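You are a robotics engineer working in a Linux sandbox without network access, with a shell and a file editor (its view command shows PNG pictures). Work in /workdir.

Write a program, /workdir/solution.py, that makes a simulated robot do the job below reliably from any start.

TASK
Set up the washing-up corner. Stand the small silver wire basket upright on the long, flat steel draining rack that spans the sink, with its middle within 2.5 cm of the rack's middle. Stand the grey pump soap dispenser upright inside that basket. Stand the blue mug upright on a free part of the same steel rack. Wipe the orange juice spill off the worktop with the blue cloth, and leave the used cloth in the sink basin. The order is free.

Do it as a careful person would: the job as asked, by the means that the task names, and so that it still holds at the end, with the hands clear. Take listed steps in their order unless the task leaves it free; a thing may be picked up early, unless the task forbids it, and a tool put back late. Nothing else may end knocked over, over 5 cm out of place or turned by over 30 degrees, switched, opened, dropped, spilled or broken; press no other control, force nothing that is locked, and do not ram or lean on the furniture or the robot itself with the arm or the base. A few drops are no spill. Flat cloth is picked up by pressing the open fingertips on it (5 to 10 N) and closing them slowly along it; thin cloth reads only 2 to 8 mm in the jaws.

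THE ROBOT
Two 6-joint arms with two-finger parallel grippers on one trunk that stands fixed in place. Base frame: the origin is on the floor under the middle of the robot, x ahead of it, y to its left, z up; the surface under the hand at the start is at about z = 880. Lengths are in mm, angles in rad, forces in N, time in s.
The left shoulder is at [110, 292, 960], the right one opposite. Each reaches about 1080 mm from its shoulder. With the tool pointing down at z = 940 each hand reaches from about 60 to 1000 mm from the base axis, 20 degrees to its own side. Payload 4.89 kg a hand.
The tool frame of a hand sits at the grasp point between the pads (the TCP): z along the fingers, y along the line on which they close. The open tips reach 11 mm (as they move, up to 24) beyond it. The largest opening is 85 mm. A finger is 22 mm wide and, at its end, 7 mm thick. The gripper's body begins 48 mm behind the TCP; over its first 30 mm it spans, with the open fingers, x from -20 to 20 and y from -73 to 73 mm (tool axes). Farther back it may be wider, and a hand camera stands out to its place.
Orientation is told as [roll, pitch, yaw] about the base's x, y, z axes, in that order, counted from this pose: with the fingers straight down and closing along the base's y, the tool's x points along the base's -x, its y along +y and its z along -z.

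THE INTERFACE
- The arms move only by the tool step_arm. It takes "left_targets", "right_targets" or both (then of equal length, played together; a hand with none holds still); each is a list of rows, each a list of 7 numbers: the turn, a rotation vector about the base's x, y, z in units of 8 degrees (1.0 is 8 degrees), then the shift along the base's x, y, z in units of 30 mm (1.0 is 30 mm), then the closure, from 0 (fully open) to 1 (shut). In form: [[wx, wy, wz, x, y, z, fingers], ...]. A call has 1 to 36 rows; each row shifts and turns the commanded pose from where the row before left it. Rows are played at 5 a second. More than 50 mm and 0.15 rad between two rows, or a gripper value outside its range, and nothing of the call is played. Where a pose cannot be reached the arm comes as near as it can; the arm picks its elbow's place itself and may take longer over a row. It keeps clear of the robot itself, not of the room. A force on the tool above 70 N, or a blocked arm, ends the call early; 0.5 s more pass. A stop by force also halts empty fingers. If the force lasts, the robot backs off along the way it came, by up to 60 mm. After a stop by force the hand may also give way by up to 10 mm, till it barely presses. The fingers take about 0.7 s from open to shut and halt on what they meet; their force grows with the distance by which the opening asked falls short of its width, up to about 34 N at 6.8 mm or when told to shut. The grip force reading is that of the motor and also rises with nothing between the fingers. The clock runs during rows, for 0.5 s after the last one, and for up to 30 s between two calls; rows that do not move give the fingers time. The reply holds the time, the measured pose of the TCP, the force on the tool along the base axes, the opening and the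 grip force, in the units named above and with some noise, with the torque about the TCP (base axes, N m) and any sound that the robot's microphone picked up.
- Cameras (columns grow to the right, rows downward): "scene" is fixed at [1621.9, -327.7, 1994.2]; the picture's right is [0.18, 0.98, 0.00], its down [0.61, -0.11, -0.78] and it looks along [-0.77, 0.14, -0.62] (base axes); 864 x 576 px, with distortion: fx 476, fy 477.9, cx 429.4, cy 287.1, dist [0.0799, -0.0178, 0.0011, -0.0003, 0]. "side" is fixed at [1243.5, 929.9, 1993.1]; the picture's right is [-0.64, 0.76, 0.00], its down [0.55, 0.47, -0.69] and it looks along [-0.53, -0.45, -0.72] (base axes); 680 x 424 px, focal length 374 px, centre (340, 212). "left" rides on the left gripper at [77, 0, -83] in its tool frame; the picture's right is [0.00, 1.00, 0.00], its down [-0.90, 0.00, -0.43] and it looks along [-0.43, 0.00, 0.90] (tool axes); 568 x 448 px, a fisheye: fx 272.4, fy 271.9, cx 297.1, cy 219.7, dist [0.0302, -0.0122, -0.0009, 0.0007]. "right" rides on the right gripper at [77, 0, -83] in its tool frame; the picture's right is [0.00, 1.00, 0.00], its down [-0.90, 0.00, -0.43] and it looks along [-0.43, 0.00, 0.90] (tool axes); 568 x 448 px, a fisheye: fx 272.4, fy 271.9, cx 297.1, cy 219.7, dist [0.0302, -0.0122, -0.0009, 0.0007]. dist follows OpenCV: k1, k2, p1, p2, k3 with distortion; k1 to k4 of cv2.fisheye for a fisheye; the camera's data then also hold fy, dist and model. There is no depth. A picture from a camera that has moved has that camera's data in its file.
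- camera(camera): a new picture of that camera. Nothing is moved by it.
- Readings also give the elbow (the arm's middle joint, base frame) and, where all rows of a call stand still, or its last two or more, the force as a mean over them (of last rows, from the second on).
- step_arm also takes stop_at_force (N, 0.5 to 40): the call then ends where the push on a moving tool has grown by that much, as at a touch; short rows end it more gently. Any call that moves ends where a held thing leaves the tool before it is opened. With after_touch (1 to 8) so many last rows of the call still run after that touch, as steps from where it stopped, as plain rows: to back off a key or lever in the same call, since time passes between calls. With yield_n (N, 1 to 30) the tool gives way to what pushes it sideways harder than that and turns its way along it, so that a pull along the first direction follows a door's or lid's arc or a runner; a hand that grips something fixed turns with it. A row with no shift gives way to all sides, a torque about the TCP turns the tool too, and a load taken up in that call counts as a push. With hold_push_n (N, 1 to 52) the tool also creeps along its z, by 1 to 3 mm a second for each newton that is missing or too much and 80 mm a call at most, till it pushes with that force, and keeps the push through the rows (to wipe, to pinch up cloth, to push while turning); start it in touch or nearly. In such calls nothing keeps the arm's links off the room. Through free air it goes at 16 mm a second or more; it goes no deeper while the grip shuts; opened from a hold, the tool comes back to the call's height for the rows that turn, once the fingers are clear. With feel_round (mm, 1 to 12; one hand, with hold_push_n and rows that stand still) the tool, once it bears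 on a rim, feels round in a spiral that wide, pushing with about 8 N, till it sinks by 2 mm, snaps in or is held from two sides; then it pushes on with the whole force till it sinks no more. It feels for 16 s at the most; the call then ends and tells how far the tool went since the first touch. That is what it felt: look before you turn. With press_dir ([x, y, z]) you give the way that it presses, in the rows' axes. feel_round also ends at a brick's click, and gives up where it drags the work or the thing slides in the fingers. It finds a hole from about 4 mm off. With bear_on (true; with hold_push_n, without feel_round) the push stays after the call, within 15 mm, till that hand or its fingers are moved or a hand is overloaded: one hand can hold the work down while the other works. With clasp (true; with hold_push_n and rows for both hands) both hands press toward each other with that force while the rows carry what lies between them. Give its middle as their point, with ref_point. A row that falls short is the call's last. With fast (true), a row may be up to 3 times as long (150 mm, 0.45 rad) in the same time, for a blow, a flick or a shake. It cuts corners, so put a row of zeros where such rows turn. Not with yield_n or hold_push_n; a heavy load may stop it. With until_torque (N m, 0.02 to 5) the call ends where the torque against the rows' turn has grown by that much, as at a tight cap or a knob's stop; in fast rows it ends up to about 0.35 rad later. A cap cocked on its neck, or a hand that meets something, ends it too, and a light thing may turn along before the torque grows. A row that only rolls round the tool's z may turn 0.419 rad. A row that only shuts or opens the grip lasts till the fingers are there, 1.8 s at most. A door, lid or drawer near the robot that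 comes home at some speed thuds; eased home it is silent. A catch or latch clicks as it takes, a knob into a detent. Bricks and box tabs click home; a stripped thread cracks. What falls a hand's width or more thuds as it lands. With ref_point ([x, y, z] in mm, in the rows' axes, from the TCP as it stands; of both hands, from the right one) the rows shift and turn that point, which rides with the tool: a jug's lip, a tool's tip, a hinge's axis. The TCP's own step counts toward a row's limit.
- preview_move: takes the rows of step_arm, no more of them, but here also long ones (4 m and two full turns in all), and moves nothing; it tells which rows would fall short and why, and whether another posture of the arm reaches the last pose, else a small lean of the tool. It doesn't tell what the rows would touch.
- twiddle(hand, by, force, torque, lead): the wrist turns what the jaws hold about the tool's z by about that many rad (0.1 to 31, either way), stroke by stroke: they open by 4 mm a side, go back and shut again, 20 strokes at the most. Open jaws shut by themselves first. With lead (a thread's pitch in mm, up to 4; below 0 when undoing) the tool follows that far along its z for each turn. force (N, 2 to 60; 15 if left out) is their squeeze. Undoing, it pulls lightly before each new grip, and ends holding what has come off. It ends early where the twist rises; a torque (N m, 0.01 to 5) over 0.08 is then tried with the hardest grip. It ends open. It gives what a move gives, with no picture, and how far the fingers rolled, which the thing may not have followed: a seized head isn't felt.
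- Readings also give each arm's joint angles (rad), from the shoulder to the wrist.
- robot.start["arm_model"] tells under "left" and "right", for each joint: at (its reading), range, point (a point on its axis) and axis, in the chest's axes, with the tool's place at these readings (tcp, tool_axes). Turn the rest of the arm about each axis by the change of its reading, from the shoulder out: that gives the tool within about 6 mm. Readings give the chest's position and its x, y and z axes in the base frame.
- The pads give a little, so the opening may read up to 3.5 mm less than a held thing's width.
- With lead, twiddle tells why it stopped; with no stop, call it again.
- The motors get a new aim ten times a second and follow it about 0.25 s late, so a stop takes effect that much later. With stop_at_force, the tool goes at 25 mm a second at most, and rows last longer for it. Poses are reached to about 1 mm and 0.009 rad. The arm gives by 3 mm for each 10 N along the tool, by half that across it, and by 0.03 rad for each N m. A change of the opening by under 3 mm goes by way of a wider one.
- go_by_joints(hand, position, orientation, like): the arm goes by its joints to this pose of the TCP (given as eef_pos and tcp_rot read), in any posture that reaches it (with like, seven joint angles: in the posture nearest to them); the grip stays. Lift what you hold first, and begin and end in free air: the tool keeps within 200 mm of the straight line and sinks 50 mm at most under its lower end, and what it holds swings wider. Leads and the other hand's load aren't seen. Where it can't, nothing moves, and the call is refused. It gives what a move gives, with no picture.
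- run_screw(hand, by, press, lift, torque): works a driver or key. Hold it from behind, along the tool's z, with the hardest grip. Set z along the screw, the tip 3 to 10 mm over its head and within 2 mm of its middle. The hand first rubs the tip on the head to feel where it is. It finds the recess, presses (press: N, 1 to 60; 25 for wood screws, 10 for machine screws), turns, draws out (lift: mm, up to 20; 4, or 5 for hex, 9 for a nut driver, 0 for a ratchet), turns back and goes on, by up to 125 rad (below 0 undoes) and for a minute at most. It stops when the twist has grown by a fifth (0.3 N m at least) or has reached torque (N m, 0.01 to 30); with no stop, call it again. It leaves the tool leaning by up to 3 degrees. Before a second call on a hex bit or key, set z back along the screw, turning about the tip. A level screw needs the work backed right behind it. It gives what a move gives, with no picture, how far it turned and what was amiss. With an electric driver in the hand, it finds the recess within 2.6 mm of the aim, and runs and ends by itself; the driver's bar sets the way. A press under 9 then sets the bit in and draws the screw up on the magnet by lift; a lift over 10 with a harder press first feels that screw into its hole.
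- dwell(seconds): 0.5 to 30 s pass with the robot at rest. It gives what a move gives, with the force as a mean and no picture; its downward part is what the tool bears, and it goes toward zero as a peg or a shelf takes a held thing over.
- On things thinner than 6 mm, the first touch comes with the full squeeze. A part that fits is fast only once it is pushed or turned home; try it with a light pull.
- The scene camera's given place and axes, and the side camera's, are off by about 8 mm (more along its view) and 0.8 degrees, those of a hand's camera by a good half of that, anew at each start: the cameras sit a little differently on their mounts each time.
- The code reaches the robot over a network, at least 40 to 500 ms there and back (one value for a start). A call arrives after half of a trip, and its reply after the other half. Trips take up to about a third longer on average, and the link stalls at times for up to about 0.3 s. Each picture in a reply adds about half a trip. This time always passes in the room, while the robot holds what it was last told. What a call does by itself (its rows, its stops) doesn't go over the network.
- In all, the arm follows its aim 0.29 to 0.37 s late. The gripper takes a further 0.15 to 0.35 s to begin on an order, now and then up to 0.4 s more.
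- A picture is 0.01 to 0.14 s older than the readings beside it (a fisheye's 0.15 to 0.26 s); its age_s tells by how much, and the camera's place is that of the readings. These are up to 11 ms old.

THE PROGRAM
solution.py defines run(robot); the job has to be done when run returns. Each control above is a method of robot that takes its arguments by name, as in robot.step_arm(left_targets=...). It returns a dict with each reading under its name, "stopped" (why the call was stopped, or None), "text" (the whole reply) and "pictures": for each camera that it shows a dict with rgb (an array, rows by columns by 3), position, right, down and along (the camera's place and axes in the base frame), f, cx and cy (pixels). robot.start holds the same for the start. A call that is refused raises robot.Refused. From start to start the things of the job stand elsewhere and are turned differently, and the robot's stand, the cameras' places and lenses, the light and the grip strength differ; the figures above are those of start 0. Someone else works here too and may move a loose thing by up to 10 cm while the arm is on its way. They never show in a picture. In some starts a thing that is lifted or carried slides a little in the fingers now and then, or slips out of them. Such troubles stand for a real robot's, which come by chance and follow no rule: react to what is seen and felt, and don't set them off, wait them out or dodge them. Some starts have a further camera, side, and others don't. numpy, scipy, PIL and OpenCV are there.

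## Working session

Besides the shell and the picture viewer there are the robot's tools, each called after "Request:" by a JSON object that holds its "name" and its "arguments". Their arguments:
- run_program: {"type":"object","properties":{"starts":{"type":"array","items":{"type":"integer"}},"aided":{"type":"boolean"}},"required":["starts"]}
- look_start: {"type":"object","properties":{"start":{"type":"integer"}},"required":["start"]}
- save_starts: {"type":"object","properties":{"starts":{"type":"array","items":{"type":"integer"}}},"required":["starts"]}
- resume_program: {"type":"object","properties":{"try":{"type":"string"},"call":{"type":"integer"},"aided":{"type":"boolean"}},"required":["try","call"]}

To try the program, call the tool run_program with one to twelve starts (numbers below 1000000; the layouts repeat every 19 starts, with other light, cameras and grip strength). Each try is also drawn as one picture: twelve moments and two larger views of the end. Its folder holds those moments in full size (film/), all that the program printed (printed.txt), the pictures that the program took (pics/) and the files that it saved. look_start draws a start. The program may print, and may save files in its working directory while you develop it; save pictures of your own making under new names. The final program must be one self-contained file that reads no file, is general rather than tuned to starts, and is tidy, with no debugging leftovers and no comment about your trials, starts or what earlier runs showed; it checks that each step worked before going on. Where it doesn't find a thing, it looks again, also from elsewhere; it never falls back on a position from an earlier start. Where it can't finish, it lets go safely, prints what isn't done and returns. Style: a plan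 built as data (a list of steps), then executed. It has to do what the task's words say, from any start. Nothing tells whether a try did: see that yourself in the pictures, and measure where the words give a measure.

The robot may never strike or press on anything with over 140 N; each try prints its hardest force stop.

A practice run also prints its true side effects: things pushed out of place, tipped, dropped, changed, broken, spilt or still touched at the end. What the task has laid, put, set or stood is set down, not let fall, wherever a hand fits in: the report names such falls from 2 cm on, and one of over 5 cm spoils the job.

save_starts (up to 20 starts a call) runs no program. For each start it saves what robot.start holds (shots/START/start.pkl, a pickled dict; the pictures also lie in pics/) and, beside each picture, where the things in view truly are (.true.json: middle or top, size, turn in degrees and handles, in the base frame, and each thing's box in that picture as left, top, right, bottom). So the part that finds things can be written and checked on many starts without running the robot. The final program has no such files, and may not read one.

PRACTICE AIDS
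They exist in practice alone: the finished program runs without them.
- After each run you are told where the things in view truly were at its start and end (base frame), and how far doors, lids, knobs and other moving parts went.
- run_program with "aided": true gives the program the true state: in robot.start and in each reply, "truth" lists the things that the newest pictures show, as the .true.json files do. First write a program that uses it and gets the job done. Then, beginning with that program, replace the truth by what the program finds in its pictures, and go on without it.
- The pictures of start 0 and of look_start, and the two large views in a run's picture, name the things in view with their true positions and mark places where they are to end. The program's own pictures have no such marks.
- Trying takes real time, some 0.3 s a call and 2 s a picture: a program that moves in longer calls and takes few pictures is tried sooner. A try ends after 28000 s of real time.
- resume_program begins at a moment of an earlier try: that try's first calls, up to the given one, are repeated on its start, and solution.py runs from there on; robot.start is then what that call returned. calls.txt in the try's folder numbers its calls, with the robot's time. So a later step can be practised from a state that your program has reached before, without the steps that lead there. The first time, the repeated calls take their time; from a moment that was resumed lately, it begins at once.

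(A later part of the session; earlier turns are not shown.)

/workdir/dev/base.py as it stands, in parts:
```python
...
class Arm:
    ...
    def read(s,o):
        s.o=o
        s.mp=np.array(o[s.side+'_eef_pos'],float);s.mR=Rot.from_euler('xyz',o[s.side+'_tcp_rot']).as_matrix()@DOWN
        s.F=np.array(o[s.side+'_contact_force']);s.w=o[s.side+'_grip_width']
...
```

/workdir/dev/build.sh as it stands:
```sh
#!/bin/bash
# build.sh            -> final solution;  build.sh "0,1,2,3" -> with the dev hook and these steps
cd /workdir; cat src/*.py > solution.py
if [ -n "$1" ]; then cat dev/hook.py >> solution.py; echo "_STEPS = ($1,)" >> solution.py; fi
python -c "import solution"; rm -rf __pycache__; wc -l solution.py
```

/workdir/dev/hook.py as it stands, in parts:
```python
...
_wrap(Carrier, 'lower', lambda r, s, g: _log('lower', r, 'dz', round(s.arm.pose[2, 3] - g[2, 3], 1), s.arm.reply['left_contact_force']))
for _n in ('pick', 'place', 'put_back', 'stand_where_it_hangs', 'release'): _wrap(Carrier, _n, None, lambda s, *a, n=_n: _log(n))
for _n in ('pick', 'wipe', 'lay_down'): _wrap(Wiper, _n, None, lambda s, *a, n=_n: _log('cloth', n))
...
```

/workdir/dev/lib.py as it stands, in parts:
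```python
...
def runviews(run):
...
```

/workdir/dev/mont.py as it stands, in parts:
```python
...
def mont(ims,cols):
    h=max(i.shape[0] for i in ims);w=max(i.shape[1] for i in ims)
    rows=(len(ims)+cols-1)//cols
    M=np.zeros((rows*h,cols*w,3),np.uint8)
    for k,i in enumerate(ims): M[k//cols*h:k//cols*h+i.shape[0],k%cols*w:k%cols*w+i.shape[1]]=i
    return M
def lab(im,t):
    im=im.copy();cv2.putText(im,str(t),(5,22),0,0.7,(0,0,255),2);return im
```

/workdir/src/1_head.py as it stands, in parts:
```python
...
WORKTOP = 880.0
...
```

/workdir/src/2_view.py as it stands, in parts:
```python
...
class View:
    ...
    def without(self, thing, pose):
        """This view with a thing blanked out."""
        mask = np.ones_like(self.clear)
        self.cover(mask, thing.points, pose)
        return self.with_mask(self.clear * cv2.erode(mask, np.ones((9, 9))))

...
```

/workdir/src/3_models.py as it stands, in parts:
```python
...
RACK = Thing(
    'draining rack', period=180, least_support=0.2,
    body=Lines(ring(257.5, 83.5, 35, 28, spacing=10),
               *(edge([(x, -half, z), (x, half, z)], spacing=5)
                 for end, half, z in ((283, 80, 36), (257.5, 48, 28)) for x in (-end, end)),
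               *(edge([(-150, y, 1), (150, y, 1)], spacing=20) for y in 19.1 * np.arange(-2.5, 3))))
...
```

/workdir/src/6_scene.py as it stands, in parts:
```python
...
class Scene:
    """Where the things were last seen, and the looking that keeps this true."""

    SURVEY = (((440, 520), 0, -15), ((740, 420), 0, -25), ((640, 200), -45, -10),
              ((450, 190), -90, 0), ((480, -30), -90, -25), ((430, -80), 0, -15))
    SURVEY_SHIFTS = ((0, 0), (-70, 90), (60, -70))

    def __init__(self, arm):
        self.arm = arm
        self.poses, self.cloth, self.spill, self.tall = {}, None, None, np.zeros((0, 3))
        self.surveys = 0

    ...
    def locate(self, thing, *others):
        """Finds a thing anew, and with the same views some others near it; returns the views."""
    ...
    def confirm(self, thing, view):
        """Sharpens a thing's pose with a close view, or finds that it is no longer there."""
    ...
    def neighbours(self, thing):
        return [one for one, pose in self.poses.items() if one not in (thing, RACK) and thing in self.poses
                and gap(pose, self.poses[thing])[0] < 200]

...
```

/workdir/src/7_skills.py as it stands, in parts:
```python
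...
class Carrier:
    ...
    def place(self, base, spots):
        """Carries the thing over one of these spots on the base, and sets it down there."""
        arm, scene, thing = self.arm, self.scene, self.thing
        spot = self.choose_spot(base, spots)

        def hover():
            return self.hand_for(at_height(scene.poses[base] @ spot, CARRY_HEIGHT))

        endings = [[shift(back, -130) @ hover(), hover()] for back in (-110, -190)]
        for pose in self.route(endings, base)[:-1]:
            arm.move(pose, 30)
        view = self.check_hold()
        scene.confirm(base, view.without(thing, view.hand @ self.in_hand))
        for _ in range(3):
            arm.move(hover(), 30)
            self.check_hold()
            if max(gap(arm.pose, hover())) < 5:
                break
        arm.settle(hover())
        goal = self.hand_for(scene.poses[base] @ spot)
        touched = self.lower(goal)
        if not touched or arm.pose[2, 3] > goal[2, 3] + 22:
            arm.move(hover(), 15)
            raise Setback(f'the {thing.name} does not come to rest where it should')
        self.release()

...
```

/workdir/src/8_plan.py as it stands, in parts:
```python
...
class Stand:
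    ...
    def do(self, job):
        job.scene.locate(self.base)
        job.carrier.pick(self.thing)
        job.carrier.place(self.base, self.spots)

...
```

Request:
{"name": "run_program", "arguments": {"starts": [2,15,3], "aided": true}}

```text
start 2: the program crashed; ended at 413 s after 225 calls; force stops 0; side effects: dish cloth is still touched; picture: runs/007_start2/film.png
truly, at the start (base frame, mm): wire sponge basket top [355.0, 125.0, 884.0], turned -90.0 degrees; wire draining rack top [687.0, 545.0, 849.0], turned -90.0 degrees; soap dispenser middle [370.0, 20.0, 959.0], turned -90.0 degrees; mug middle [774.0, 389.0, 927.0], turned -167.0 degrees; dish cloth middle [449.0, -184.0, 896.0], its own corners [[412.0, -139.0, 881.0], [379.0, -215.0, 881.0], [521.0, -233.0, 881.0], [525.0, -63.0, 892.0]], 29% lying open; sink top [590.0, 880.0, 683.0], turned -90.0 degrees; soap pump middle [366.0, 20.0, 1073.0], slid to -0.0 (shut 0.0, open 12.0); pump collar middle [370.0, 20.0, 973.0], turned -90.0 degrees; sponge middle [510.0, 350.0, 896.0]; steel flask middle [867.0, 630.0, 1021.0], turned -89.0 degrees; outer shelf hook middle [837.0, 708.0, 1036.0], slid to 0.0 (shut 0.0, open -15.0); bottle brush middle [553.0, 150.0, 912.0], turned -90.0 degrees; inner shelf hook middle [837.0, 748.0, 1036.0], slid to 0.0 (shut 0.0, open -40.0); dish brush middle [557.0, -180.0, 900.0], turned -91.0 degrees; spout seal middle [878.0, 743.0, 1027.0], turned -90.0 degrees; scouring pad middle [645.0, 245.0, 885.0], turned -86.0 degrees
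truly, at the end (base frame, mm): wire sponge basket top [722.0, 547.0, 854.0], turned 1.0 degrees; wire draining rack top [687.0, 545.0, 849.0], turned -90.0 degrees; soap dispenser middle [706.0, 547.0, 934.0], turned 1.0 degrees; mug middle [530.0, 531.0, 897.0], turned -54.0 degrees; dish cloth middle [371.0, 585.0, 1153.0], its own corners [[326.0, 617.0, 1109.0], [318.0, 586.0, 1095.0], [399.0, 548.0, 1103.0], [414.0, 596.0, 1050.0]], 11% lying open; sink top [590.0, 880.0, 683.0], turned -90.0 degrees; soap pump middle [706.0, 543.0, 1048.0], slid to -0.0 (shut 0.0, open 12.0); pump collar middle [706.0, 547.0, 948.0], turned 1.0 degrees; sponge middle [510.0, 350.0, 896.0]; measuring jug middle [605.0, -600.0, 952.0], turned -90.0 degrees
truly, parts that move: soap pump slides from 0 (shut) to 12 (open) mm: -0 at the start, -0 to -0 on the way, -0 at the end; outer shelf hook slides from 0 (shut) to -15 (open) mm: 0 at the start, 0 to 0 on the way, 0 at the end; inner shelf hook slides from 0 (shut) to -40 (open) mm: 0 at the start, 0 to 0 on the way, 0 at the end; yellow cover release button slides from 0 (shut) to 3 (open) mm: -0 at the start, -0 to -0 on the way, -0 at the end; yellow spout cover turns from 0 (shut) to 176 (open) degrees: -0 at the start, -0 to -0 on the way, -0 at the end; bottle holder slides from 0 (shut) to 350 (open) mm: 0.1 at the start, 0.1 to 0.1 on the way, 0.1 at the end; spray bottle trigger turns from 0 (shut) to 20 (open) degrees: -0 at the start, -0 to -0 on the way, -0 at the end; green spout cover turns from 0 (shut) to 176 (open) degrees: 175.9 at the start, 175.9 to 175.9 on the way, 175.9 at the end
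stand the mug on a free part of the rack: the mug is no longer where it was
Traceback (most recent call last):
  File "solution.py", line 1234, in run
    try: _run(_Rec(robot))
         ~~~~^^^^^^^^^^^^^
  File "solution.py", line 1163, in run
    undone = [step for step in plan if not carry_out(step, job)]
                                           ~~~~~~~~~^^^^^^^^^^^
  File "solution.py", line 1152, in carry_out
    step.do(job)
    ~~~~~~~^^^^^
  File "solution.py", line 1122, in do
    job.wiper.lay_down(apply(rack, (-95, side * 280, 0)), floor_below=WORKTOP - 100)
    ~~~~~~~~~~~~~~~~~~^^^^^^^^^^^^^^^^^^^^^^^^^^^^^^^^^^^^^^^^^^^^^^^^^^^^^^^^^^^^^^
  File "solution.py", line 1202, in g
    if before: before(*a, **k)
               ~~~~~~^^^^^^^^^
TypeError: <lambda>() got an unexpected keyword argument 'floor_below'

start 15: the program crashed; ended at 473 s after 248 calls; force stops 0; side effects: dish cloth is still touched; picture: runs/007_start15/film.png
truly, at the start (base frame, mm): wire sponge basket top [334.0, 107.0, 884.0], turned -90.0 degrees; wire draining rack top [687.0, 545.0, 849.0], turned -90.0 degrees; soap dispenser middle [370.0, 20.0, 959.0], turned -90.0 degrees; mug middle [770.0, 302.0, 927.0], turned -90.0 degrees; dish cloth middle [449.0, -184.0, 896.0], its own corners [[412.0, -139.0, 881.0], [379.0, -215.0, 881.0], [521.0, -233.0, 881.0], [525.0, -63.0, 892.0]], 29% lying open; sink top [590.0, 880.0, 683.0], turned -90.0 degrees; soap pump middle [366.0, 20.0, 1073.0], slid to -0.0 (shut 0.0, open 12.0); pump collar middle [370.0, 20.0, 973.0], turned -90.0 degrees; bottle brush middle [553.0, 150.0, 912.0], turned -90.0 degrees; sponge middle [510.0, 350.0, 896.0]; dish brush middle [557.0, -180.0, 900.0], turned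 -91.0 degrees; side plate middle [690.0, 60.0, 890.0], turned -90.0 degrees; scouring pad middle [645.0, 245.0, 885.0], turned -86.0 degrees; spray bottle trigger middle [879.0, 66.0, 1105.0], turned to -0.0 degrees (shut 0.0, open 20.0); tumbler middle [692.0, -300.0, 950.0], turned -90.0 degrees; yellow cover release button middle [844.0, 237.0, 1078.0], slid to -0.0 (shut 0.0, open 3.0)
truly, at the end (base frame, mm): wire sponge basket top [722.0, 548.0, 854.0], turned 0.0 degrees; wire draining rack top [687.0, 545.0, 849.0], turned -90.0 degrees; soap dispenser middle [705.0, 549.0, 934.0], turned 0.0 degrees; mug middle [534.0, 536.0, 897.0], turned -45.0 degrees; dish cloth middle [371.0, 587.0, 1154.0], its own corners [[328.0, 622.0, 1106.0], [319.0, 585.0, 1099.0], [410.0, 556.0, 1096.0], [420.0, 604.0, 1056.0]], 11% lying open; sink top [590.0, 880.0, 683.0], turned -90.0 degrees; soap pump middle [705.0, 545.0, 1048.0], slid to -0.0 (shut 0.0, open 12.0); pump collar middle [705.0, 549.0, 948.0], turned 0.0 degrees; sponge middle [510.0, 350.0, 896.0]; measuring jug middle [605.0, -600.0, 952.0], turned -90.0 degrees
truly, parts that move: soap pump slides from 0 (shut) to 12 (open) mm: -0 at the start, -0 to -0 on the way, -0 at the end; spray bottle trigger turns from 0 (shut) to 20 (open) degrees: -0 at the start, -0 to -0 on the way, -0 at the end; yellow cover release button slides from 0 (shut) to 3 (open) mm: -0 at the start, -0 to -0 on the way, -0 at the end; yellow spout cover turns from 0 (shut) to 176 (open) degrees: -0 at the start, -0 to -0 on the way, -0 at the end; outer shelf hook slides from 0 (shut) to -15 (open) mm: 0 at the start, 0 to 0 on the way, 0 at the end; bottle holder slides from 0 (shut) to 350 (open) mm: 0.1 at the start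, 0.1 to 0.1 on the way, 0.1 at the end; inner shelf hook slides from 0 (shut) to -40 (open) mm: 0 at the start, 0 to 0 on the way, 0 at the end; green spout cover turns from 0 (shut) to 176 (open) degrees: 175.9 at the start, 175.9 to 175.9 on the way, 175.9 at the end
stand the basket in the middle of the rack: the draining rack is no longer where it was
Traceback (most recent call last):
  File "solution.py", line 1234, in run
    try: _run(_Rec(robot))
         ~~~~^^^^^^^^^^^^^
  File "solution.py", line 1163, in run
    undone = [step for step in plan if not carry_out(step, job)]
                                           ~~~~~~~~~^^^^^^^^^^^
  File "solution.py", line 1152, in carry_out
    step.do(job)
    ~~~~~~~^^^^^
  File "solution.py", line 1122, in do
    job.wiper.lay_down(apply(rack, (-95, side * 280, 0)), floor_below=WORKTOP - 100)
    ~~~~~~~~~~~~~~~~~~^^^^^^^^^^^^^^^^^^^^^^^^^^^^^^^^^^^^^^^^^^^^^^^^^^^^^^^^^^^^^^
  File "solution.py", line 1202, in g
    if before: before(*a, **k)
               ~~~~~~^^^^^^^^^
TypeError: <lambda>() got an unexpected keyword argument 'floor_below'

start 3: the program crashed; ended at 426 s after 239 calls; force stops 0; side effects: dish cloth is still touched; picture: runs/007_start3/film.png
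truly, at the start (base frame, mm): wire sponge basket top [448.0, 140.0, 884.0], turned -90.0 degrees; wire draining rack top [786.0, 545.0, 849.0], turned -90.0 degrees; soap dispenser middle [470.0, 20.0, 959.0], turned -90.0 degrees; mug middle [933.0, 376.0, 927.0], turned 180.0 degrees; dish cloth middle [549.0, -184.0, 896.0], its own corners [[512.0, -139.0, 881.0], [479.0, -215.0, 881.0], [621.0, -233.0, 881.0], [625.0, -63.0, 892.0]], 29% lying open; sink top [690.0, 880.0, 683.0], turned -90.0 degrees; soap pump middle [466.0, 20.0, 1073.0], slid to -0.0 (shut 0.0, open 12.0); pump collar middle [470.0, 20.0, 973.0], turned -90.0 degrees; sponge middle [610.0, 350.0, 896.0]; bottle brush middle [653.0, 150.0, 912.0], turned -90.0 degrees; dish brush middle [657.0, -180.0, 900.0], turned -91.0 degrees; side plate middle [790.0, 60.0, 890.0], turned -90.0 degrees
truly, at the end (base frame, mm): wire sponge basket top [817.0, 549.0, 854.0], turned 1.0 degrees; wire draining rack top [787.0, 545.0, 849.0], turned -90.0 degrees; soap dispenser middle [802.0, 550.0, 934.0], turned 1.0 degrees; mug middle [603.0, 543.0, 897.0], turned 180.0 degrees; dish cloth middle [474.0, 588.0, 1155.0], its own corners [[446.0, 626.0, 1109.0], [413.0, 572.0, 1099.0], [528.0, 568.0, 1099.0], [510.0, 595.0, 1040.0]], 12% lying open; sink top [690.0, 880.0, 683.0], turned -90.0 degrees; soap pump middle [802.0, 546.0, 1048.0], slid to -0.0 (shut 0.0, open 12.0); pump collar middle [802.0, 550.0, 948.0], turned 1.0 degrees; sponge middle [610.0, 350.0, 896.0]
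truly, parts that move: soap pump slides from 0 (shut) to 12 (open) mm: -0 at the start, -0 to -0 on the way, -0 at the end; yellow spout cover turns from 0 (shut) to 176 (open) degrees: -0 at the start, -0 to -0 on the way, -0 at the end; outer shelf hook slides from 0 (shut) to -15 (open) mm: 0 at the start, 0 to 0 on the way, 0 at the end; inner shelf hook slides from 0 (shut) to -40 (open) mm: 0 at the start, 0 to 0 on the way, 0 at the end; bottle holder slides from 0 (shut) to 350 (open) mm: 0.1 at the start, 0.1 to 0.1 on the way, 0.1 at the end; yellow cover release button slides from 0 (shut) to 3 (open) mm: -0 at the start, -0 to -0 on the way, -0 at the end; spray bottle trigger turns from 0 (shut) to 20 (open) degrees: -0 at the start, -0 to -0 on the way, -0 at the end; green spout cover turns from 0 (shut) to 176 (open) degrees: 175.9 at the start, 175.9 to 175.9 on the way, 175.9 at the end
Traceback (most recent call last):
  File "solution.py", line 1234, in run
    try: _run(_Rec(robot))
         ~~~~^^^^^^^^^^^^^
  File "solution.py", line 1163, in run
    undone = [step for step in plan if not carry_out(step, job)]
                                           ~~~~~~~~~^^^^^^^^^^^
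  File "solution.py", line 1152, in carry_out
    step.do(job)
    ~~~~~~~^^^^^
  File "solution.py", line 1122, in do
    job.wiper.lay_down(apply(rack, (-95, side * 280, 0)), floor_below=WORKTOP - 100)
    ~~~~~~~~~~~~~~~~~~^^^^^^^^^^^^^^^^^^^^^^^^^^^^^^^^^^^^^^^^^^^^^^^^^^^^^^^^^^^^^^
  File "solution.py", line 1202, in g
    if before: before(*a, **k)
               ~~~~~~^^^^^^^^^
TypeError: <lambda>() got an unexpected keyword argument 'floor_below'
```

```bash
ls /workdir/runs
```

```text
002_start4
003_start1
004_start1
005_start12
005_start15
005_start2
005_start3
005_start9
006_start12
007_start15
007_start2
007_start3
```

```bash
cd /workdir && sed -i 's/lambda s, \*a, n=_n: _log/lambda s, *a, n=_n, **k: _log/g' dev/hook.py; for s in 2 15; do echo == $s; grep -v "orient\|  grip\|stopped in row" runs/007_start$s/log.txt | grep -v '^ \|^Trace\|^Type' | cut -c1-170; done
```

```text
== 2
[7 v0 t12 r27]    TEXT ['left hand out of reach, approached as far as the arm can: row 7 (row 7: joint 3 at its end (1 is at the shoulder); short by 10.0 mm and 0.0 rad)'
[8 v0 t14 r30]    TEXT ['left hand out of reach, approached as far as the arm can: row 1 (row 1: joint 3 at its end (1 is at the shoulder); short by 25.0 mm and 0.017 rad
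[21 v5 t32 r77]   fit draining rack 6 [687.  545.7 849. ] y0 t0.0 ERR [0.  0.7 0. ] 0 0.31
[21 v5 t32 r83]   fit wire basket 6 [354.3 160.6 880. ] y90 t0.0 ERR [-0.7  0.6  0. ] 180 0.29
[21 v5 t32 r88]   fit soap dispenser 6 [370.1  19.9 880. ] y-0 t0.0 ERR [ 0.1 -0.1  0. ] 180 0.38
[21 v5 t32 r90]   fit mug 6 [791.  393.2 880. ] y-0 t0.0 ERR [-1.5 -0.1  0. ] 167 0.50
[21 v5 t32 r90]   patch blue 6 [ 462. -188.  894.] 72 24750
[21 v5 t32 r90]   patch orange 6 [378. 313. 880.] 27 3771
[21 v5 t32 r90] survey done; tall 90 [ 856.3  231.3 1120. ] mount [ 73.1  -1.4 -85.3]
[21 v5 t32 r90] HOLDS find the things True
[29 v7 t61 r139]   fit draining rack 2 [686.5 545.9 849. ] y0 t0.0 ERR [-0.5  0.9  0. ] 0 0.50
[29 v7 t61 r139] pick
[37 v9 t75 r171]   fit soap dispenser 2 [370.1  19.8 880. ] y-179 t0.0 ERR [ 0.1 -0.2  0. ] 1 0.37
[37 v9 t75 r173]   fit wire basket 2 [355.6 160.6 880. ] y-90 t0.0 ERR [0.6 0.6 0. ] 0 0.31
[38 v9 t75 r176] grasp wire basket [392.1 160.9 952. ] y-90 t180.0 clear 73
[43 v10 t84 r190]   fit wire basket 1 [354.8 160.3 880. ] y-90 t0.0 ERR [-0.2  0.3  0. ] 0 0.47
[49 v11 t95 r211]   hand wire basket [358.  161.1 955.7] y-90 t4.0 ERR [-1.   1.1 -1.3] -0 0.50 [5.  3.9] w 5.4
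[49 v11 t95 r211] place
[50 v11 t95 r213] route ['[ 575.6  453.9 1033.3] y0 t176.1', '[ 685.6  583.9 1033.3] y0 t176.1']
[52 v12 t102 r226]   hand wire basket [573.7 414.4 959.5] y0 t2.0 ERR [-2.3 -1.6 -2.5] 0 0.45 [1.9 1.9] w 5.4
[52 v12 t102 r226]   fit draining rack 1 [680.5 546.  849. ] y0 t0.0 ERR [-6.5  1.   0. ] 0 0.42
[54 v13 t105 r236]   hand wire basket [689.3 548.4 958.5] y-0 t1.4 ERR [ 0.3 -1.6 -3.5] -0 0.44 [2.1 1.6] w 5.4
[57 v13 t115 r257] lower True dz -1.6 [0.2, 0.6, -0.3]
[57 v13 t115 r257] release
[67 v15 t129 r288]   fit draining rack 2 [686.2 545.6 849. ] y0 t0.0 ERR [-0.8  0.6  0. ] 0 0.47
[67 v15 t129 r290]   fit wire basket 2 [685.9 544.4 849. ] y0 t0.0 ERR [-1.1 -2.  -1. ] -1 0.29
[67 v15 t129 r290] HOLDS stand the basket in the middle of the rack True
[75 v17 t143 r312]   fit wire basket 2 [686.2 546.5 849. ] y1 t0.0 ERR [-0.8  0.1 -1. ] 0 0.28
[75 v17 t143 r312] pick
[83 v19 t157 r335]   fit soap dispenser 2 [369.6  20.2 880. ] y-179 t0.0 ERR [-0.4  0.2  0. ] 1 0.48
[84 v19 t157 r336] grasp soap dispenser [369.4  30.2 997. ] y-89 t135.0 clear 119
[89 v20 t165 r350]   fit soap dispenser 1 [369.7  22.5 880. ] y180 t0.0 ERR [-0.3  2.5  0. ] -0 0.51
[91 v21 t168 r357]   fit soap dispenser 1 [370.1  21.2 880. ] y-180 t0.0 ERR [0.1 1.2 0. ] 0 0.51
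[96 v22 t179 r375]   hand soap dispenser [369.   18.2 961.8] y-179 t0.5 ERR [-1.  -0.8  1.8] 1 0.62 [3.2 0.4] w 58.7
[96 v22 t179 r375] place
[97 v22 t179 r376] route ['[ 584.9  416.7 1074.8] y1 t135.4', '[ 694.9  546.7 1074.8] y1 t135.4']
[99 v23 t185 r388]   hand soap dispenser [595.5 419.7 959.6] y-89 t0.4 ERR [0.5 0.7 1.6] -0 0.56 [0.2 0.3] w 58.7
[99 v23 t185 r388]   fit wire basket 1 [686.1 547.1 849. ] y1 t0.0 ERR [-0.9  0.7 -1. ] -0 0.24
[101 v24 t188 r398]   hand soap dispenser [706.8 546.4 961.3] y-89 t0.9 ERR [1.8 0.4 1.3] 0 0.53 [0.6 0.8] w 58.7
[104 v24 t197 r418] lower True dz 5.2 [0.2, 0.4, 0.6]
[104 v24 t197 r418] release
[116 v26 t212 r450]   fit wire basket 2 [686.6 545.2 849. ] y4 t0.0 ERR [-0.5 -1.2 -1. ] 3 0.22
[116 v26 t212 r450]   fit soap dispenser 2 [706.8 545.2 849. ] y-89 t0.0 ERR [ 0.8 -1.8 -6. ] -0 0.31
[116 v26 t212 r450] HOLDS stand the soap dispenser in the basket True
[124 v28 t225 r472]   fit draining rack 2 [686.  545.3 849. ] y0 t0.0 ERR [-1.   0.3  0. ] 0 0.45
[124 v28 t225 r472] pick
[133 v30 t238 r498]   fit wire basket 2 [686.5 546.9 849. ] y2 t0.0 ERR [-0.5  0.5 -1. ] 1 0.20
[133 v30 t238 r499]   fit soap dispenser 2 [705.6 548.5 849. ] y-89 t0.0 ERR [-0.4  1.5 -6. ] 0 0.30
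[133 v30 t238 r499]   fit mug 2 [790.3 392.9 880. ] y-165 t0.0 ERR [-2.2 -0.3  0. ] 2 0.53
[134 v30 t238 r503] grasp mug [790.3 392.9 944. ] y15 t180.0 clear 55
[139 v31 t249 r519]   fit mug 1 [861.1 352.6 880. ] y-0 t0.0 ERR [0.  0.8 0. ] 162 0.49
[139 v31 t249 r519] SETBACK confirm the mug is no longer where it was
[148 v33 t260 r538]   fit draining rack 2 [686.9 545.6 849. ] y-0 t0.0 ERR [-0.1  0.6  0. ] -0 0.45
[148 v33 t260 r538] pick
[157 v35 t274 r565]   fit wire basket 2 [541.5 521.4 849. ] y-1 t0.0 ERR [-145.5  -24.9   -1. ] -2 0.22
[157 v35 t274 r565]   fit soap dispenser 2 [705.7 548.1 849. ] y-89 t0.0 ERR [-0.3  1.1 -6. ] 0 0.28
[157 v35 t274 r566]   fit mug 2 [859.7 351.3 880. ] y-0 t0.0 ERR [-1.4 -0.5  0. ] 162 0.58
[158 v35 t274 r569] grasp mug [859.7 351.3 944. ] y-112 t165.0 clear 29
[160 v35 t280 r574]    TEXT ['left hand out of reach, approached as far as the arm can: row 5 (row 5: joint 3 at its end (1 is at the shoulder); short by 19.0 mm and 0.08
[163 v36 t283 r583]   fit mug 1 [859.7 351.4 880. ] y-160 t0.0 ERR [-1.4 -0.4  0. ] 2 0.52
[169 v37 t295 r603]   hand mug [860.7 349.  960.3] y-160 t0.3 ERR [-1.4 -1.8  0.3] 2 0.45 [2.3 0.2] w 77.3
[169 v37 t295 r603] place
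[170 v37 t295 r605] route ['[ 410.1  415.9 1022.9] y-2 t165.2', '[ 520.1  545.9 1022.9] y-2 t165.2']
[172 v38 t301 r624]   hand mug [411.1 416.6 961.1] y-50 t0.2 ERR [ 1.8 -0.3  1.1] 2 0.56 [0.6 0.2] w 77.3
[172 v38 t301 r624]   fit draining rack 1 [682.7 544.  849. ] y-0 t0.0 ERR [-4.3 -1.   0. ] -0 0.43
[174 v39 t305 r634]   hand mug [520.8 547.  959.3] y-50 t0.4 ERR [ 2.5 -1.   0.3] 2 0.54 [0.8 0.4] w 77.3
[177 v39 t314 r655] lower True dz 4.6 [0.1, 0.0, -1.5]
[177 v39 t314 r655] release
[188 v41 t329 r684]   fit draining rack 2 [685.7 546.  849. ] y0 t0.0 ERR [-1.3  1.   0. ] 0 0.33
[188 v41 t329 r684]   fit mug 2 [519.5 545.4 849. ] y-50 t0.0 ERR [ 0.7 -1.  -1. ] 4 0.60
[188 v41 t329 r684] HOLDS stand the mug on a free part of the rack True
[188 v41 t329 r684] cloth wipe
[188 v41 t329 r684] cloth pick
[197 v43 t344 r710]   patch blue 2 [ 455. -192.  894.] 71 24408
[201 v44 t350 r724]   patch blue 1 [ 454. -196.  894.] 72 24633
[207 v45 t371 r928] has_cloth True 8.0
[209 v46 t376 r967] has_cloth True 8.0
[225 v47 t412 r1350] HOLDS wipe the spill off with the cloth True
[225 v47 t412 r1350] Traceback (most recent call last):

[225 v47 t412 r1350] END real 1349 cpu 50 pics 48
== 15
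[8 v0 t15 r32]    TEXT ['left hand out of reach, approached as far as the arm can: row 7 (row 7: joint 3 at its end (1 is at the shoulder); short by 16.0 mm and 0.017 rad
[9 v0 t16 r34]    TEXT ['left hand out of reach, approached as far as the arm can: row 1 (row 1: joint 3 at its end (1 is at the shoulder); short by 26.0 mm and 0.017 rad
[22 v5 t36 r89]   fit draining rack 6 [687.2 545.1 849. ] y0 t0.0 ERR [0.2 0.1 0. ] 0 0.25
[22 v5 t36 r95]   fit wire basket 6 [333.7 143.2 880. ] y90 t0.0 ERR [-0.3  1.2  0. ] -180 0.23
[22 v5 t36 r98]   fit soap dispenser 6 [370.2  20.1 880. ] y0 t0.0 ERR [0.2 0.1 0. ] -180 0.38
[22 v5 t36 r99]   fit mug 6 [769.5 319.1 880. ] y-0 t0.0 ERR [-0.5 -1.9  0. ] 90 0.53
[22 v5 t36 r99]   patch blue 6 [ 459. -188.  894.] 72 24093
[22 v5 t36 r99]   patch orange 6 [378. 313. 880.] 27 3564
[22 v5 t36 r99] survey done; tall 108 [ 861.2  229.8 1120. ] mount [ 76.7   3.4 -79.9]
[22 v5 t36 r99] HOLDS find the things True
[30 v7 t65 r149]   fit draining rack 2 [686.1 545.2 849. ] y-0 t0.0 ERR [-0.9  0.2  0. ] -0 0.43
[30 v7 t65 r149] pick
[38 v9 t79 r179]   fit soap dispenser 2 [368.7  22.6 880. ] y-177 t0.0 ERR [-1.3  2.6  0. ] 3 0.31
[38 v9 t79 r180]   fit wire basket 2 [335.5 142.3 880. ] y-90 t0.0 ERR [1.5 0.3 0. ] -0 0.18
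[39 v9 t79 r184] grasp wire basket [372.  142.1 952. ] y-90 t180.0 clear 53
[44 v10 t89 r200]   fit wire basket 1 [333.  141.7 880. ] y-89 t0.0 ERR [-1.  -0.3  0. ] 1 0.36
[51 v11 t102 r221]   hand wire basket [335.8 142.2 956.8] y-90 t2.5 ERR [-2.6  0.2 -1.2] -1 0.47 [3.4 3. ] w 5.8
[51 v11 t102 r221] place
[52 v11 t102 r224] route ['[ 577.   453.1 1032.6] y1 t177.3', '[ 687.   583.1 1032.6] y1 t177.3']
[54 v12 t109 r241]   hand wire basket [575.  416.4 961.2] y-0 t2.2 ERR [ 0.  -3.  -0.8] -1 0.31 [0.7 2.1] w 5.8
[54 v12 t109 r241]   fit draining rack 1 None 
[54 v12 t109 r241] SETBACK confirm the draining rack is no longer where it was
[54 v12 t109 r241] put_back
[55 v12 t113 r247] load 0.78
[56 v12 t115 r251] route ['[ 369.7  144.1 1074. ] y-87 t177.9']
[57 v12 t120 r263] stand_where_it_hangs
[60 v13 t131 r290]   hand wire basket [334.4 140.9 880.6] y-88 t1.5 ERR [-1.7  0.9 -2.4] -1 0.47 [2.  1.8] w 5.8
[60 v13 t131 r290] release
[71 v15 t149 r320]   fit draining rack 2 [686.4 545.5 849. ] y0 t0.0 ERR [-0.6  0.5  0. ] 0 0.44
[71 v15 t149 r320] pick
[79 v17 t163 r344]   fit soap dispenser 2 [368.2  22.3 880. ] y-177 t0.0 ERR [-1.8  2.3  0. ] 3 0.27
[79 v17 t163 r345]   fit wire basket 2 [336.4 140.5 880. ] y-87 t0.0 ERR [1.2 0.5 0. ] -0 0.17
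[80 v17 t163 r348] grasp wire basket [372.8 142.4 952. ] y-87 t180.0 clear 53
[85 v18 t172 r361]   fit wire basket 1 [334.3 140.4 880. ] y-85 t0.0 ERR [-0.9  0.5  0. ] 2 0.41
[91 v19 t184 r380]   hand wire basket [338.3 140.4 959.7] y-86 t3.2 ERR [-0.6  0.6 -0.3] -1 0.44 [3.4 3.3] w 5.5
[91 v19 t184 r380] place
[92 v19 t184 r382] route ['[ 574.6  452.6 1029.4] y1 t176.8', '[ 684.6  582.6 1029.4] y1 t176.8']
[94 v20 t191 r395]   hand wire basket [576.7 415.5 956.4] y2 t1.8 ERR [-1.3 -2.9 -3.6] 1 0.35 [3.2 2.6] w 5.5
[94 v20 t191 r395]   fit draining rack 1 [693.7 545.3 849. ] y1 t0.0 ERR [6.7 0.3 0. ] 1 0.23
[96 v21 t194 r406]   hand wire basket [685.9 546.3 962.4] y-1 t0.7 ERR [-1.1 -2.3 -1.6] 0 0.36 [2.3 1.1] w 5.5
[100 v21 t206 r429] lower True dz -0.2 [0.0, 0.0, -0.4]
[100 v21 t206 r429] release
[111 v23 t221 r458]   fit draining rack 2 [686.1 545.5 849. ] y-0 t0.0 ERR [-0.9  0.5  0. ] -0 0.43
[111 v23 t221 r459]   fit wire basket 2 [686.1 544.6 849. ] y0 t0.0 ERR [-0.9 -2.4 -1. ] 0 0.24
[111 v23 t221 r459] HOLDS stand the basket in the middle of the rack True
[119 v25 t236 r487]   fit wire basket 2 [685.6 544.6 849. ] y0 t0.0 ERR [-1.4 -2.4 -1. ] 0 0.22
[119 v25 t236 r487] pick
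[127 v27 t250 r512]   fit soap dispenser 2 [369.6  20.2 880. ] y-179 t0.0 ERR [-0.4  0.2  0. ] 1 0.43
[128 v27 t250 r514] grasp soap dispenser [369.4  30.2 997. ] y-89 t135.0 clear 120
[133 v28 t259 r526]   fit soap dispenser 1 [370.1  21.9 880. ] y180 t0.0 ERR [0.1 1.9 0. ] -0 0.48
[135 v29 t262 r531]   fit soap dispenser 1 [370.   21.1 880. ] y180 t0.0 ERR [-0.   1.1  0. ] -0 0.47
[142 v30 t276 r554]   hand soap dispenser [370.1  19.2 960.4] y180 t0.1 ERR [ 0.1 -0.8  1.4] -0 0.63 [2.5 0.2] w 58.3
[142 v30 t276 r554] place
[143 v30 t276 r556] route ['[ 583.4  414.6 1077.2] y0 t135.2', '[ 693.4  544.6 1077.2] y0 t135.2']
[145 v31 t282 r571]   hand soap dispenser [592.5 414.1 960.6] y-89 t0.4 ERR [0.5 0.1 1.6] -0 0.53 [0.5 0.3] w 58.3
[145 v31 t282 r572]   fit wire basket 1 [687.2 548.7 849. ] y0 t0.0 ERR [ 0.2  1.7 -1. ] 0 0.18
[147 v32 t285 r582]   hand soap dispenser [709.  550.3 957.9] y-90 t0.5 ERR [ 2.   0.3 -0.1] 0 0.51 [1.8 0.7] w 58.3
[150 v32 t295 r599] lower True dz 3.5 [-0.5, -0.4, -1.1]
[150 v32 t295 r599] release
[163 v34 t312 r633]   fit wire basket 2 [685.3 547.1 849. ] y-1 t0.0 ERR [-1.7 -0.9 -1. ] -1 0.19
[163 v34 t312 r634]   fit soap dispenser 2 [705.3 546.9 849. ] y-88 t0.0 ERR [ 0.3 -2.1 -6. ] 2 0.28
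[163 v34 t312 r634] HOLDS stand the soap dispenser in the basket True
[171 v36 t325 r661]   fit draining rack 2 [687.7 545.5 849. ] y0 t0.0 ERR [0.7 0.5 0. ] 0 0.40
[171 v36 t325 r661] pick
[180 v38 t339 r684]   fit mug 2 [769.6 319.2 880. ] y-85 t0.0 ERR [-0.4 -1.8  0. ] 5 0.54
[181 v38 t339 r685] grasp mug [769.6 319.2 944. ] y-85 t180.0 clear 34
[186 v39 t347 r696]   fit mug 1 [769.9 319.9 880. ] y-85 t0.0 ERR [-0.1 -1.1  0. ] 5 0.46
[190 v40 t356 r714]   hand mug [770.6 316.2 960.7] y-85 t1.1 ERR [-0.4 -1.8  1.7] 5 0.53 [3.3 1.1] w 78.1
[190 v40 t356 r714] place
[191 v40 t356 r717] route ['[ 411.8  416.1 1021.6] y-40 t178.9', '[ 521.8  546.1 1021.6] y-40 t178.9']
[193 v41 t362 r730]   hand mug [413.1 416.2 960.2] y-40 t0.4 ERR [ 0.5 -1.2  2.2] 5 0.56 [0.1 0. ] w 78.1
[193 v41 t362 r731]   fit draining rack 1 [681.6 545.8 849. ] y0 t0.0 ERR [-5.4  0.8  0. ] 0 0.26
[195 v42 t365 r743]   hand mug [524.9 544.  958.8] y-40 t0.1 ERR [ 1.4 -1.4  1.8] 5 0.52 [0.5 0.2] w 78.1
[200 v42 t377 r778] lower True dz 3.8 [-1.2, 0.6, -3.0]
[200 v42 t377 r778] release
[211 v44 t393 r824]   fit draining rack 2 [686.7 546.  849. ] y-0 t0.0 ERR [-0.3  1.   0. ] -0 0.30
[211 v44 t393 r825]   fit mug 2 [520.4 548.1 849. ] y-40 t0.0 ERR [-0.2 -1.4 -1. ] 5 0.56
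[211 v44 t393 r825] HOLDS stand the mug on a free part of the rack True
[211 v44 t393 r825] cloth wipe
[211 v44 t393 r825] cloth pick
[220 v46 t409 r863]   patch blue 2 [ 455. -192.  894.] 70 23994
[224 v47 t416 r882]   patch blue 1 [ 454. -196.  894.] 71 24516
[230 v48 t432 r1010] has_cloth True 6.2
[232 v49 t436 r1064] has_cloth True 6.2
[248 v50 t472 r1470] HOLDS wipe the spill off with the cloth True
[248 v50 t472 r1470] Traceback (most recent call last):

[248 v50 t472 r1470] END real 1470 cpu 52 pics 51
```

```bash
cd /workdir && grep -v "orient\|  grip\|stopped in row" runs/007_start3/log.txt | grep -v '^ \|^Trace\|^Type' | grep "TEXT\|basket\|SETB\|grasp\|HOLDS\|patch\|route" | cut -c1-150; cat dev/mont.py; cat > dev/a1.py <<'E'
from lib import *
A=runviews('007_start2');B=runviews('007_start15')
ims=[lab(v.rgb[...,::-1].copy(),n) for v,n in ((A[34],'2/34'),(A[35],'2/35'),(B[12],'15/12'),(B[8],'15/8'),(B[9],'15/9'),(B[31],'15/31'))]
cv2.imwrite('/workdir/v/a.png',mont(ims,3))
E
cd dev && python a1.py
```

```text
[8 v0 t14 r30]    TEXT ['left hand out of reach, approached as far as the arm can: row 7 (row 7: joint 3 at its end (1 is at the shoulder); short by 1
[9 v0 t16 r32]    TEXT ['left hand out of reach, approached as far as the arm can: row 1 (row 1: joint 3 at its end (1 is at the shoulder); short by 2
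[22 v5 t35 r90]   fit wire basket 6 [448.8 174.3 880. ] y90 t0.0 ERR [ 0.8 -0.7  0. ] 180 0.26
[22 v5 t35 r95]   patch blue 6 [ 570. -191.  894.] 63 22599
[22 v5 t35 r95]   patch orange 6 [480. 316. 880.] 27 3636
[22 v5 t35 r95] HOLDS find the things True
[39 v9 t79 r174]   fit wire basket 2 [449.8 174.7 880. ] y-90 t0.0 ERR [ 1.8 -0.3  0. ] 0 0.29
[40 v9 t79 r177] grasp wire basket [486.3 174.7 952. ] y-90 t180.0 clear 87
[45 v10 t89 r191]   fit wire basket 1 [447.  175.1 880. ] y-89 t0.0 ERR [-1.   0.1  0. ] 1 0.46
[51 v11 t100 r212]   hand wire basket [449.1 175.7 957.7] y-89 t3.7 ERR [-0.2  0.7  0.7] -0 0.46 [4.8 3.9] w 5.5
[52 v11 t100 r214] route ['[ 671.3  452.5 1033.1] y-0 t176.2', '[ 781.3  582.5 1033.1] y-0 t176.2']
[54 v12 t107 r227]   hand wire basket [665.  415.4 959.5] y-1 t0.4 ERR [-2.  -0.2 -1.5] -0 0.45 [6.2 1.3] w 5.5
[56 v13 t111 r238]   hand wire basket [784.1 542.8 961.5] y-1 t0.7 ERR [ 0.1 -0.6 -2.5] -2 0.42 [1.7 1.5] w 5.5
[71 v15 t136 r292]   fit wire basket 2 [780.8 547.7 849. ] y2 t0.0 ERR [-1.2  0.3 -1. ] 1 0.30
[71 v15 t136 r292] HOLDS stand the basket in the middle of the rack True
[80 v17 t151 r315]   fit wire basket 2 [780.6 548.1 849. ] y2 t0.0 ERR [-1.4  0.7 -1. ] 1 0.28
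[89 v19 t165 r342] grasp soap dispenser [470.3  29.4 997. ] y-90 t135.0 clear 410
[102 v22 t188 r381] route ['[ 681.5  418.6 1078. ] y2 t135.6', '[ 791.5  548.6 1078. ] y2 t135.6']
[104 v23 t194 r395]   fit wire basket 1 [782.3 549.3 849. ] y1 t0.0 ERR [ 0.3  1.9 -1. ] 0 0.22
[121 v26 t223 r455]   fit wire basket 2 [783.7 546.5 849. ] y0 t0.0 ERR [ 1.7 -1.9 -1. ] -1 0.24
[140 v32 t255 r517] HOLDS stand the soap dispenser in the basket True
[170 v36 t286 r577] grasp mug [952.  374.5 944. ] y-0 t165.0 clear 111
[172 v36 t295 r582]    TEXT ['left hand out of reach, approached as far as the arm can: row 7 (row 7: joint 3 at its end (1 is at the shoulder); short
[181 v38 t309 r613] route ['[ 512.8  414.5 1022.7] y0 t165.6', '[ 622.8  544.5 1022.7] y0 t165.6']
[201 v42 t345 r692] HOLDS stand the mug on a free part of the rack True
[211 v44 t361 r719]   patch blue 2 [ 554. -195.  894.] 72 24480
[213 v44 t366 r728]    TEXT ['left hand out of reach, approached as far as the arm can: row 11 (row 11: joint 3 at its end (1 is at the shoulder); sho
[215 v45 t368 r734]   patch blue 1 [ 556. -196.  894.] 72 24552
[239 v48 t426 r1389] HOLDS wipe the spill off with the cloth True
import cv2,numpy as np,sys
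def mont(ims,cols):
    h=max(i.shape[0] for i in ims);w=max(i.shape[1] for i in ims)
    rows=(len(ims)+cols-1)//cols
    M=np.zeros((rows*h,cols*w,3),np.uint8)
    for k,i in enumerate(ims): M[k//cols*h:k//cols*h+i.shape[0],k%cols*w:k%cols*w+i.shape[1]]=i
    return M
def lab(im,t):
    im=im.copy();cv2.putText(im,str(t),(5,22),0,0.7,(0,0,255),2);return im
```

View /workdir/v/a.png

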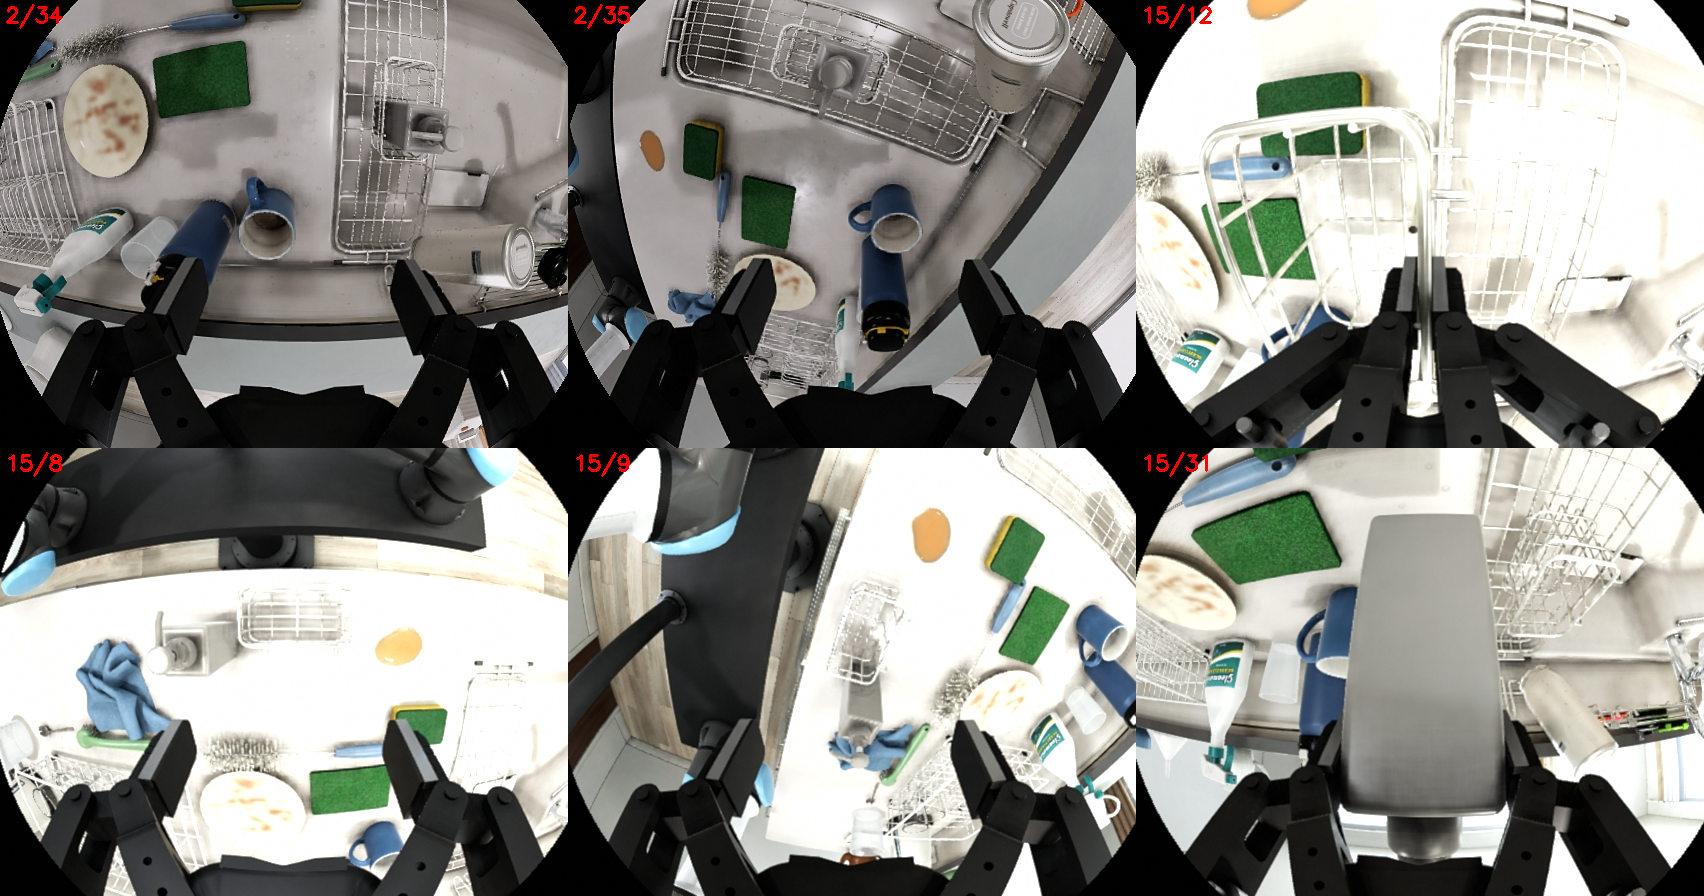

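```bash
cd /workdir && python - <<'E'
def sub(f,a,b):
    s=open(f).read();assert s.count(a)==1,(f,a,s.count(a));open(f,'w').write(s.replace(a,b))
sub('src/6_scene.py',"((740, 420), 0, -25)","((670, 430), 0, -25)")
sub('src/7_skills.py',"""        scene.confirm(base, view.without(thing, view.hand @ self.in_hand))
""","""        if base is not RACK:
            scene.confirm(base, view.without(thing, view.hand @ self.in_hand))
""")
sub('src/6_scene.py',"if one not in (thing, RACK) and thing in self.poses\n","if one is not thing and pose[2, 3] >= WORKTOP and thing in self.poses\n")
sub('src/8_plan.py',"""        job.scene.locate(self.base)
""","")
E
sed -n 118,145p <(grep -v "  grip\|stopped in row" runs/007_start3/log.txt) >/dev/null; grep -n "v2[5-9]\|v3[0-2]" runs/007_start3/log.txt | cut -c1-140 | head; dev/build.sh 0,1,2,3,4,5
```

```text
59:[121 v26 t223 r455]   fit wire basket 2 [783.7 546.5 849. ] y0 t0.0 ERR [ 1.7 -1.9 -1. ] -1 0.24
60:[121 v26 t223 r455]   orient [783.7 546.5 849. ] y0 t0.0 ERR [ 1.7 -1.9 -1. ] -1
61:[121 v26 t223 r456]   fit soap dispenser 2 None 
62:[122 v26 t226 r459]   grip 85 84.9
63:[140 v32 t255 r517]   fit soap dispenser 6 [806.6 551.7 849. ] y0 t0.0 ERR [ 4.6  1.7 -6. ] 89 0.26
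64:[140 v32 t255 r517]   orient [806.6 551.7 849. ] y-90 t0.0 ERR [ 4.6  1.7 -6. ] -1
65:[140 v32 t255 r517] survey done; tall 0  mount [ 76.1  -1.1 -87.6]
66:[140 v32 t255 r517] HOLDS stand the soap dispenser in the basket True
1240 solution.py
```

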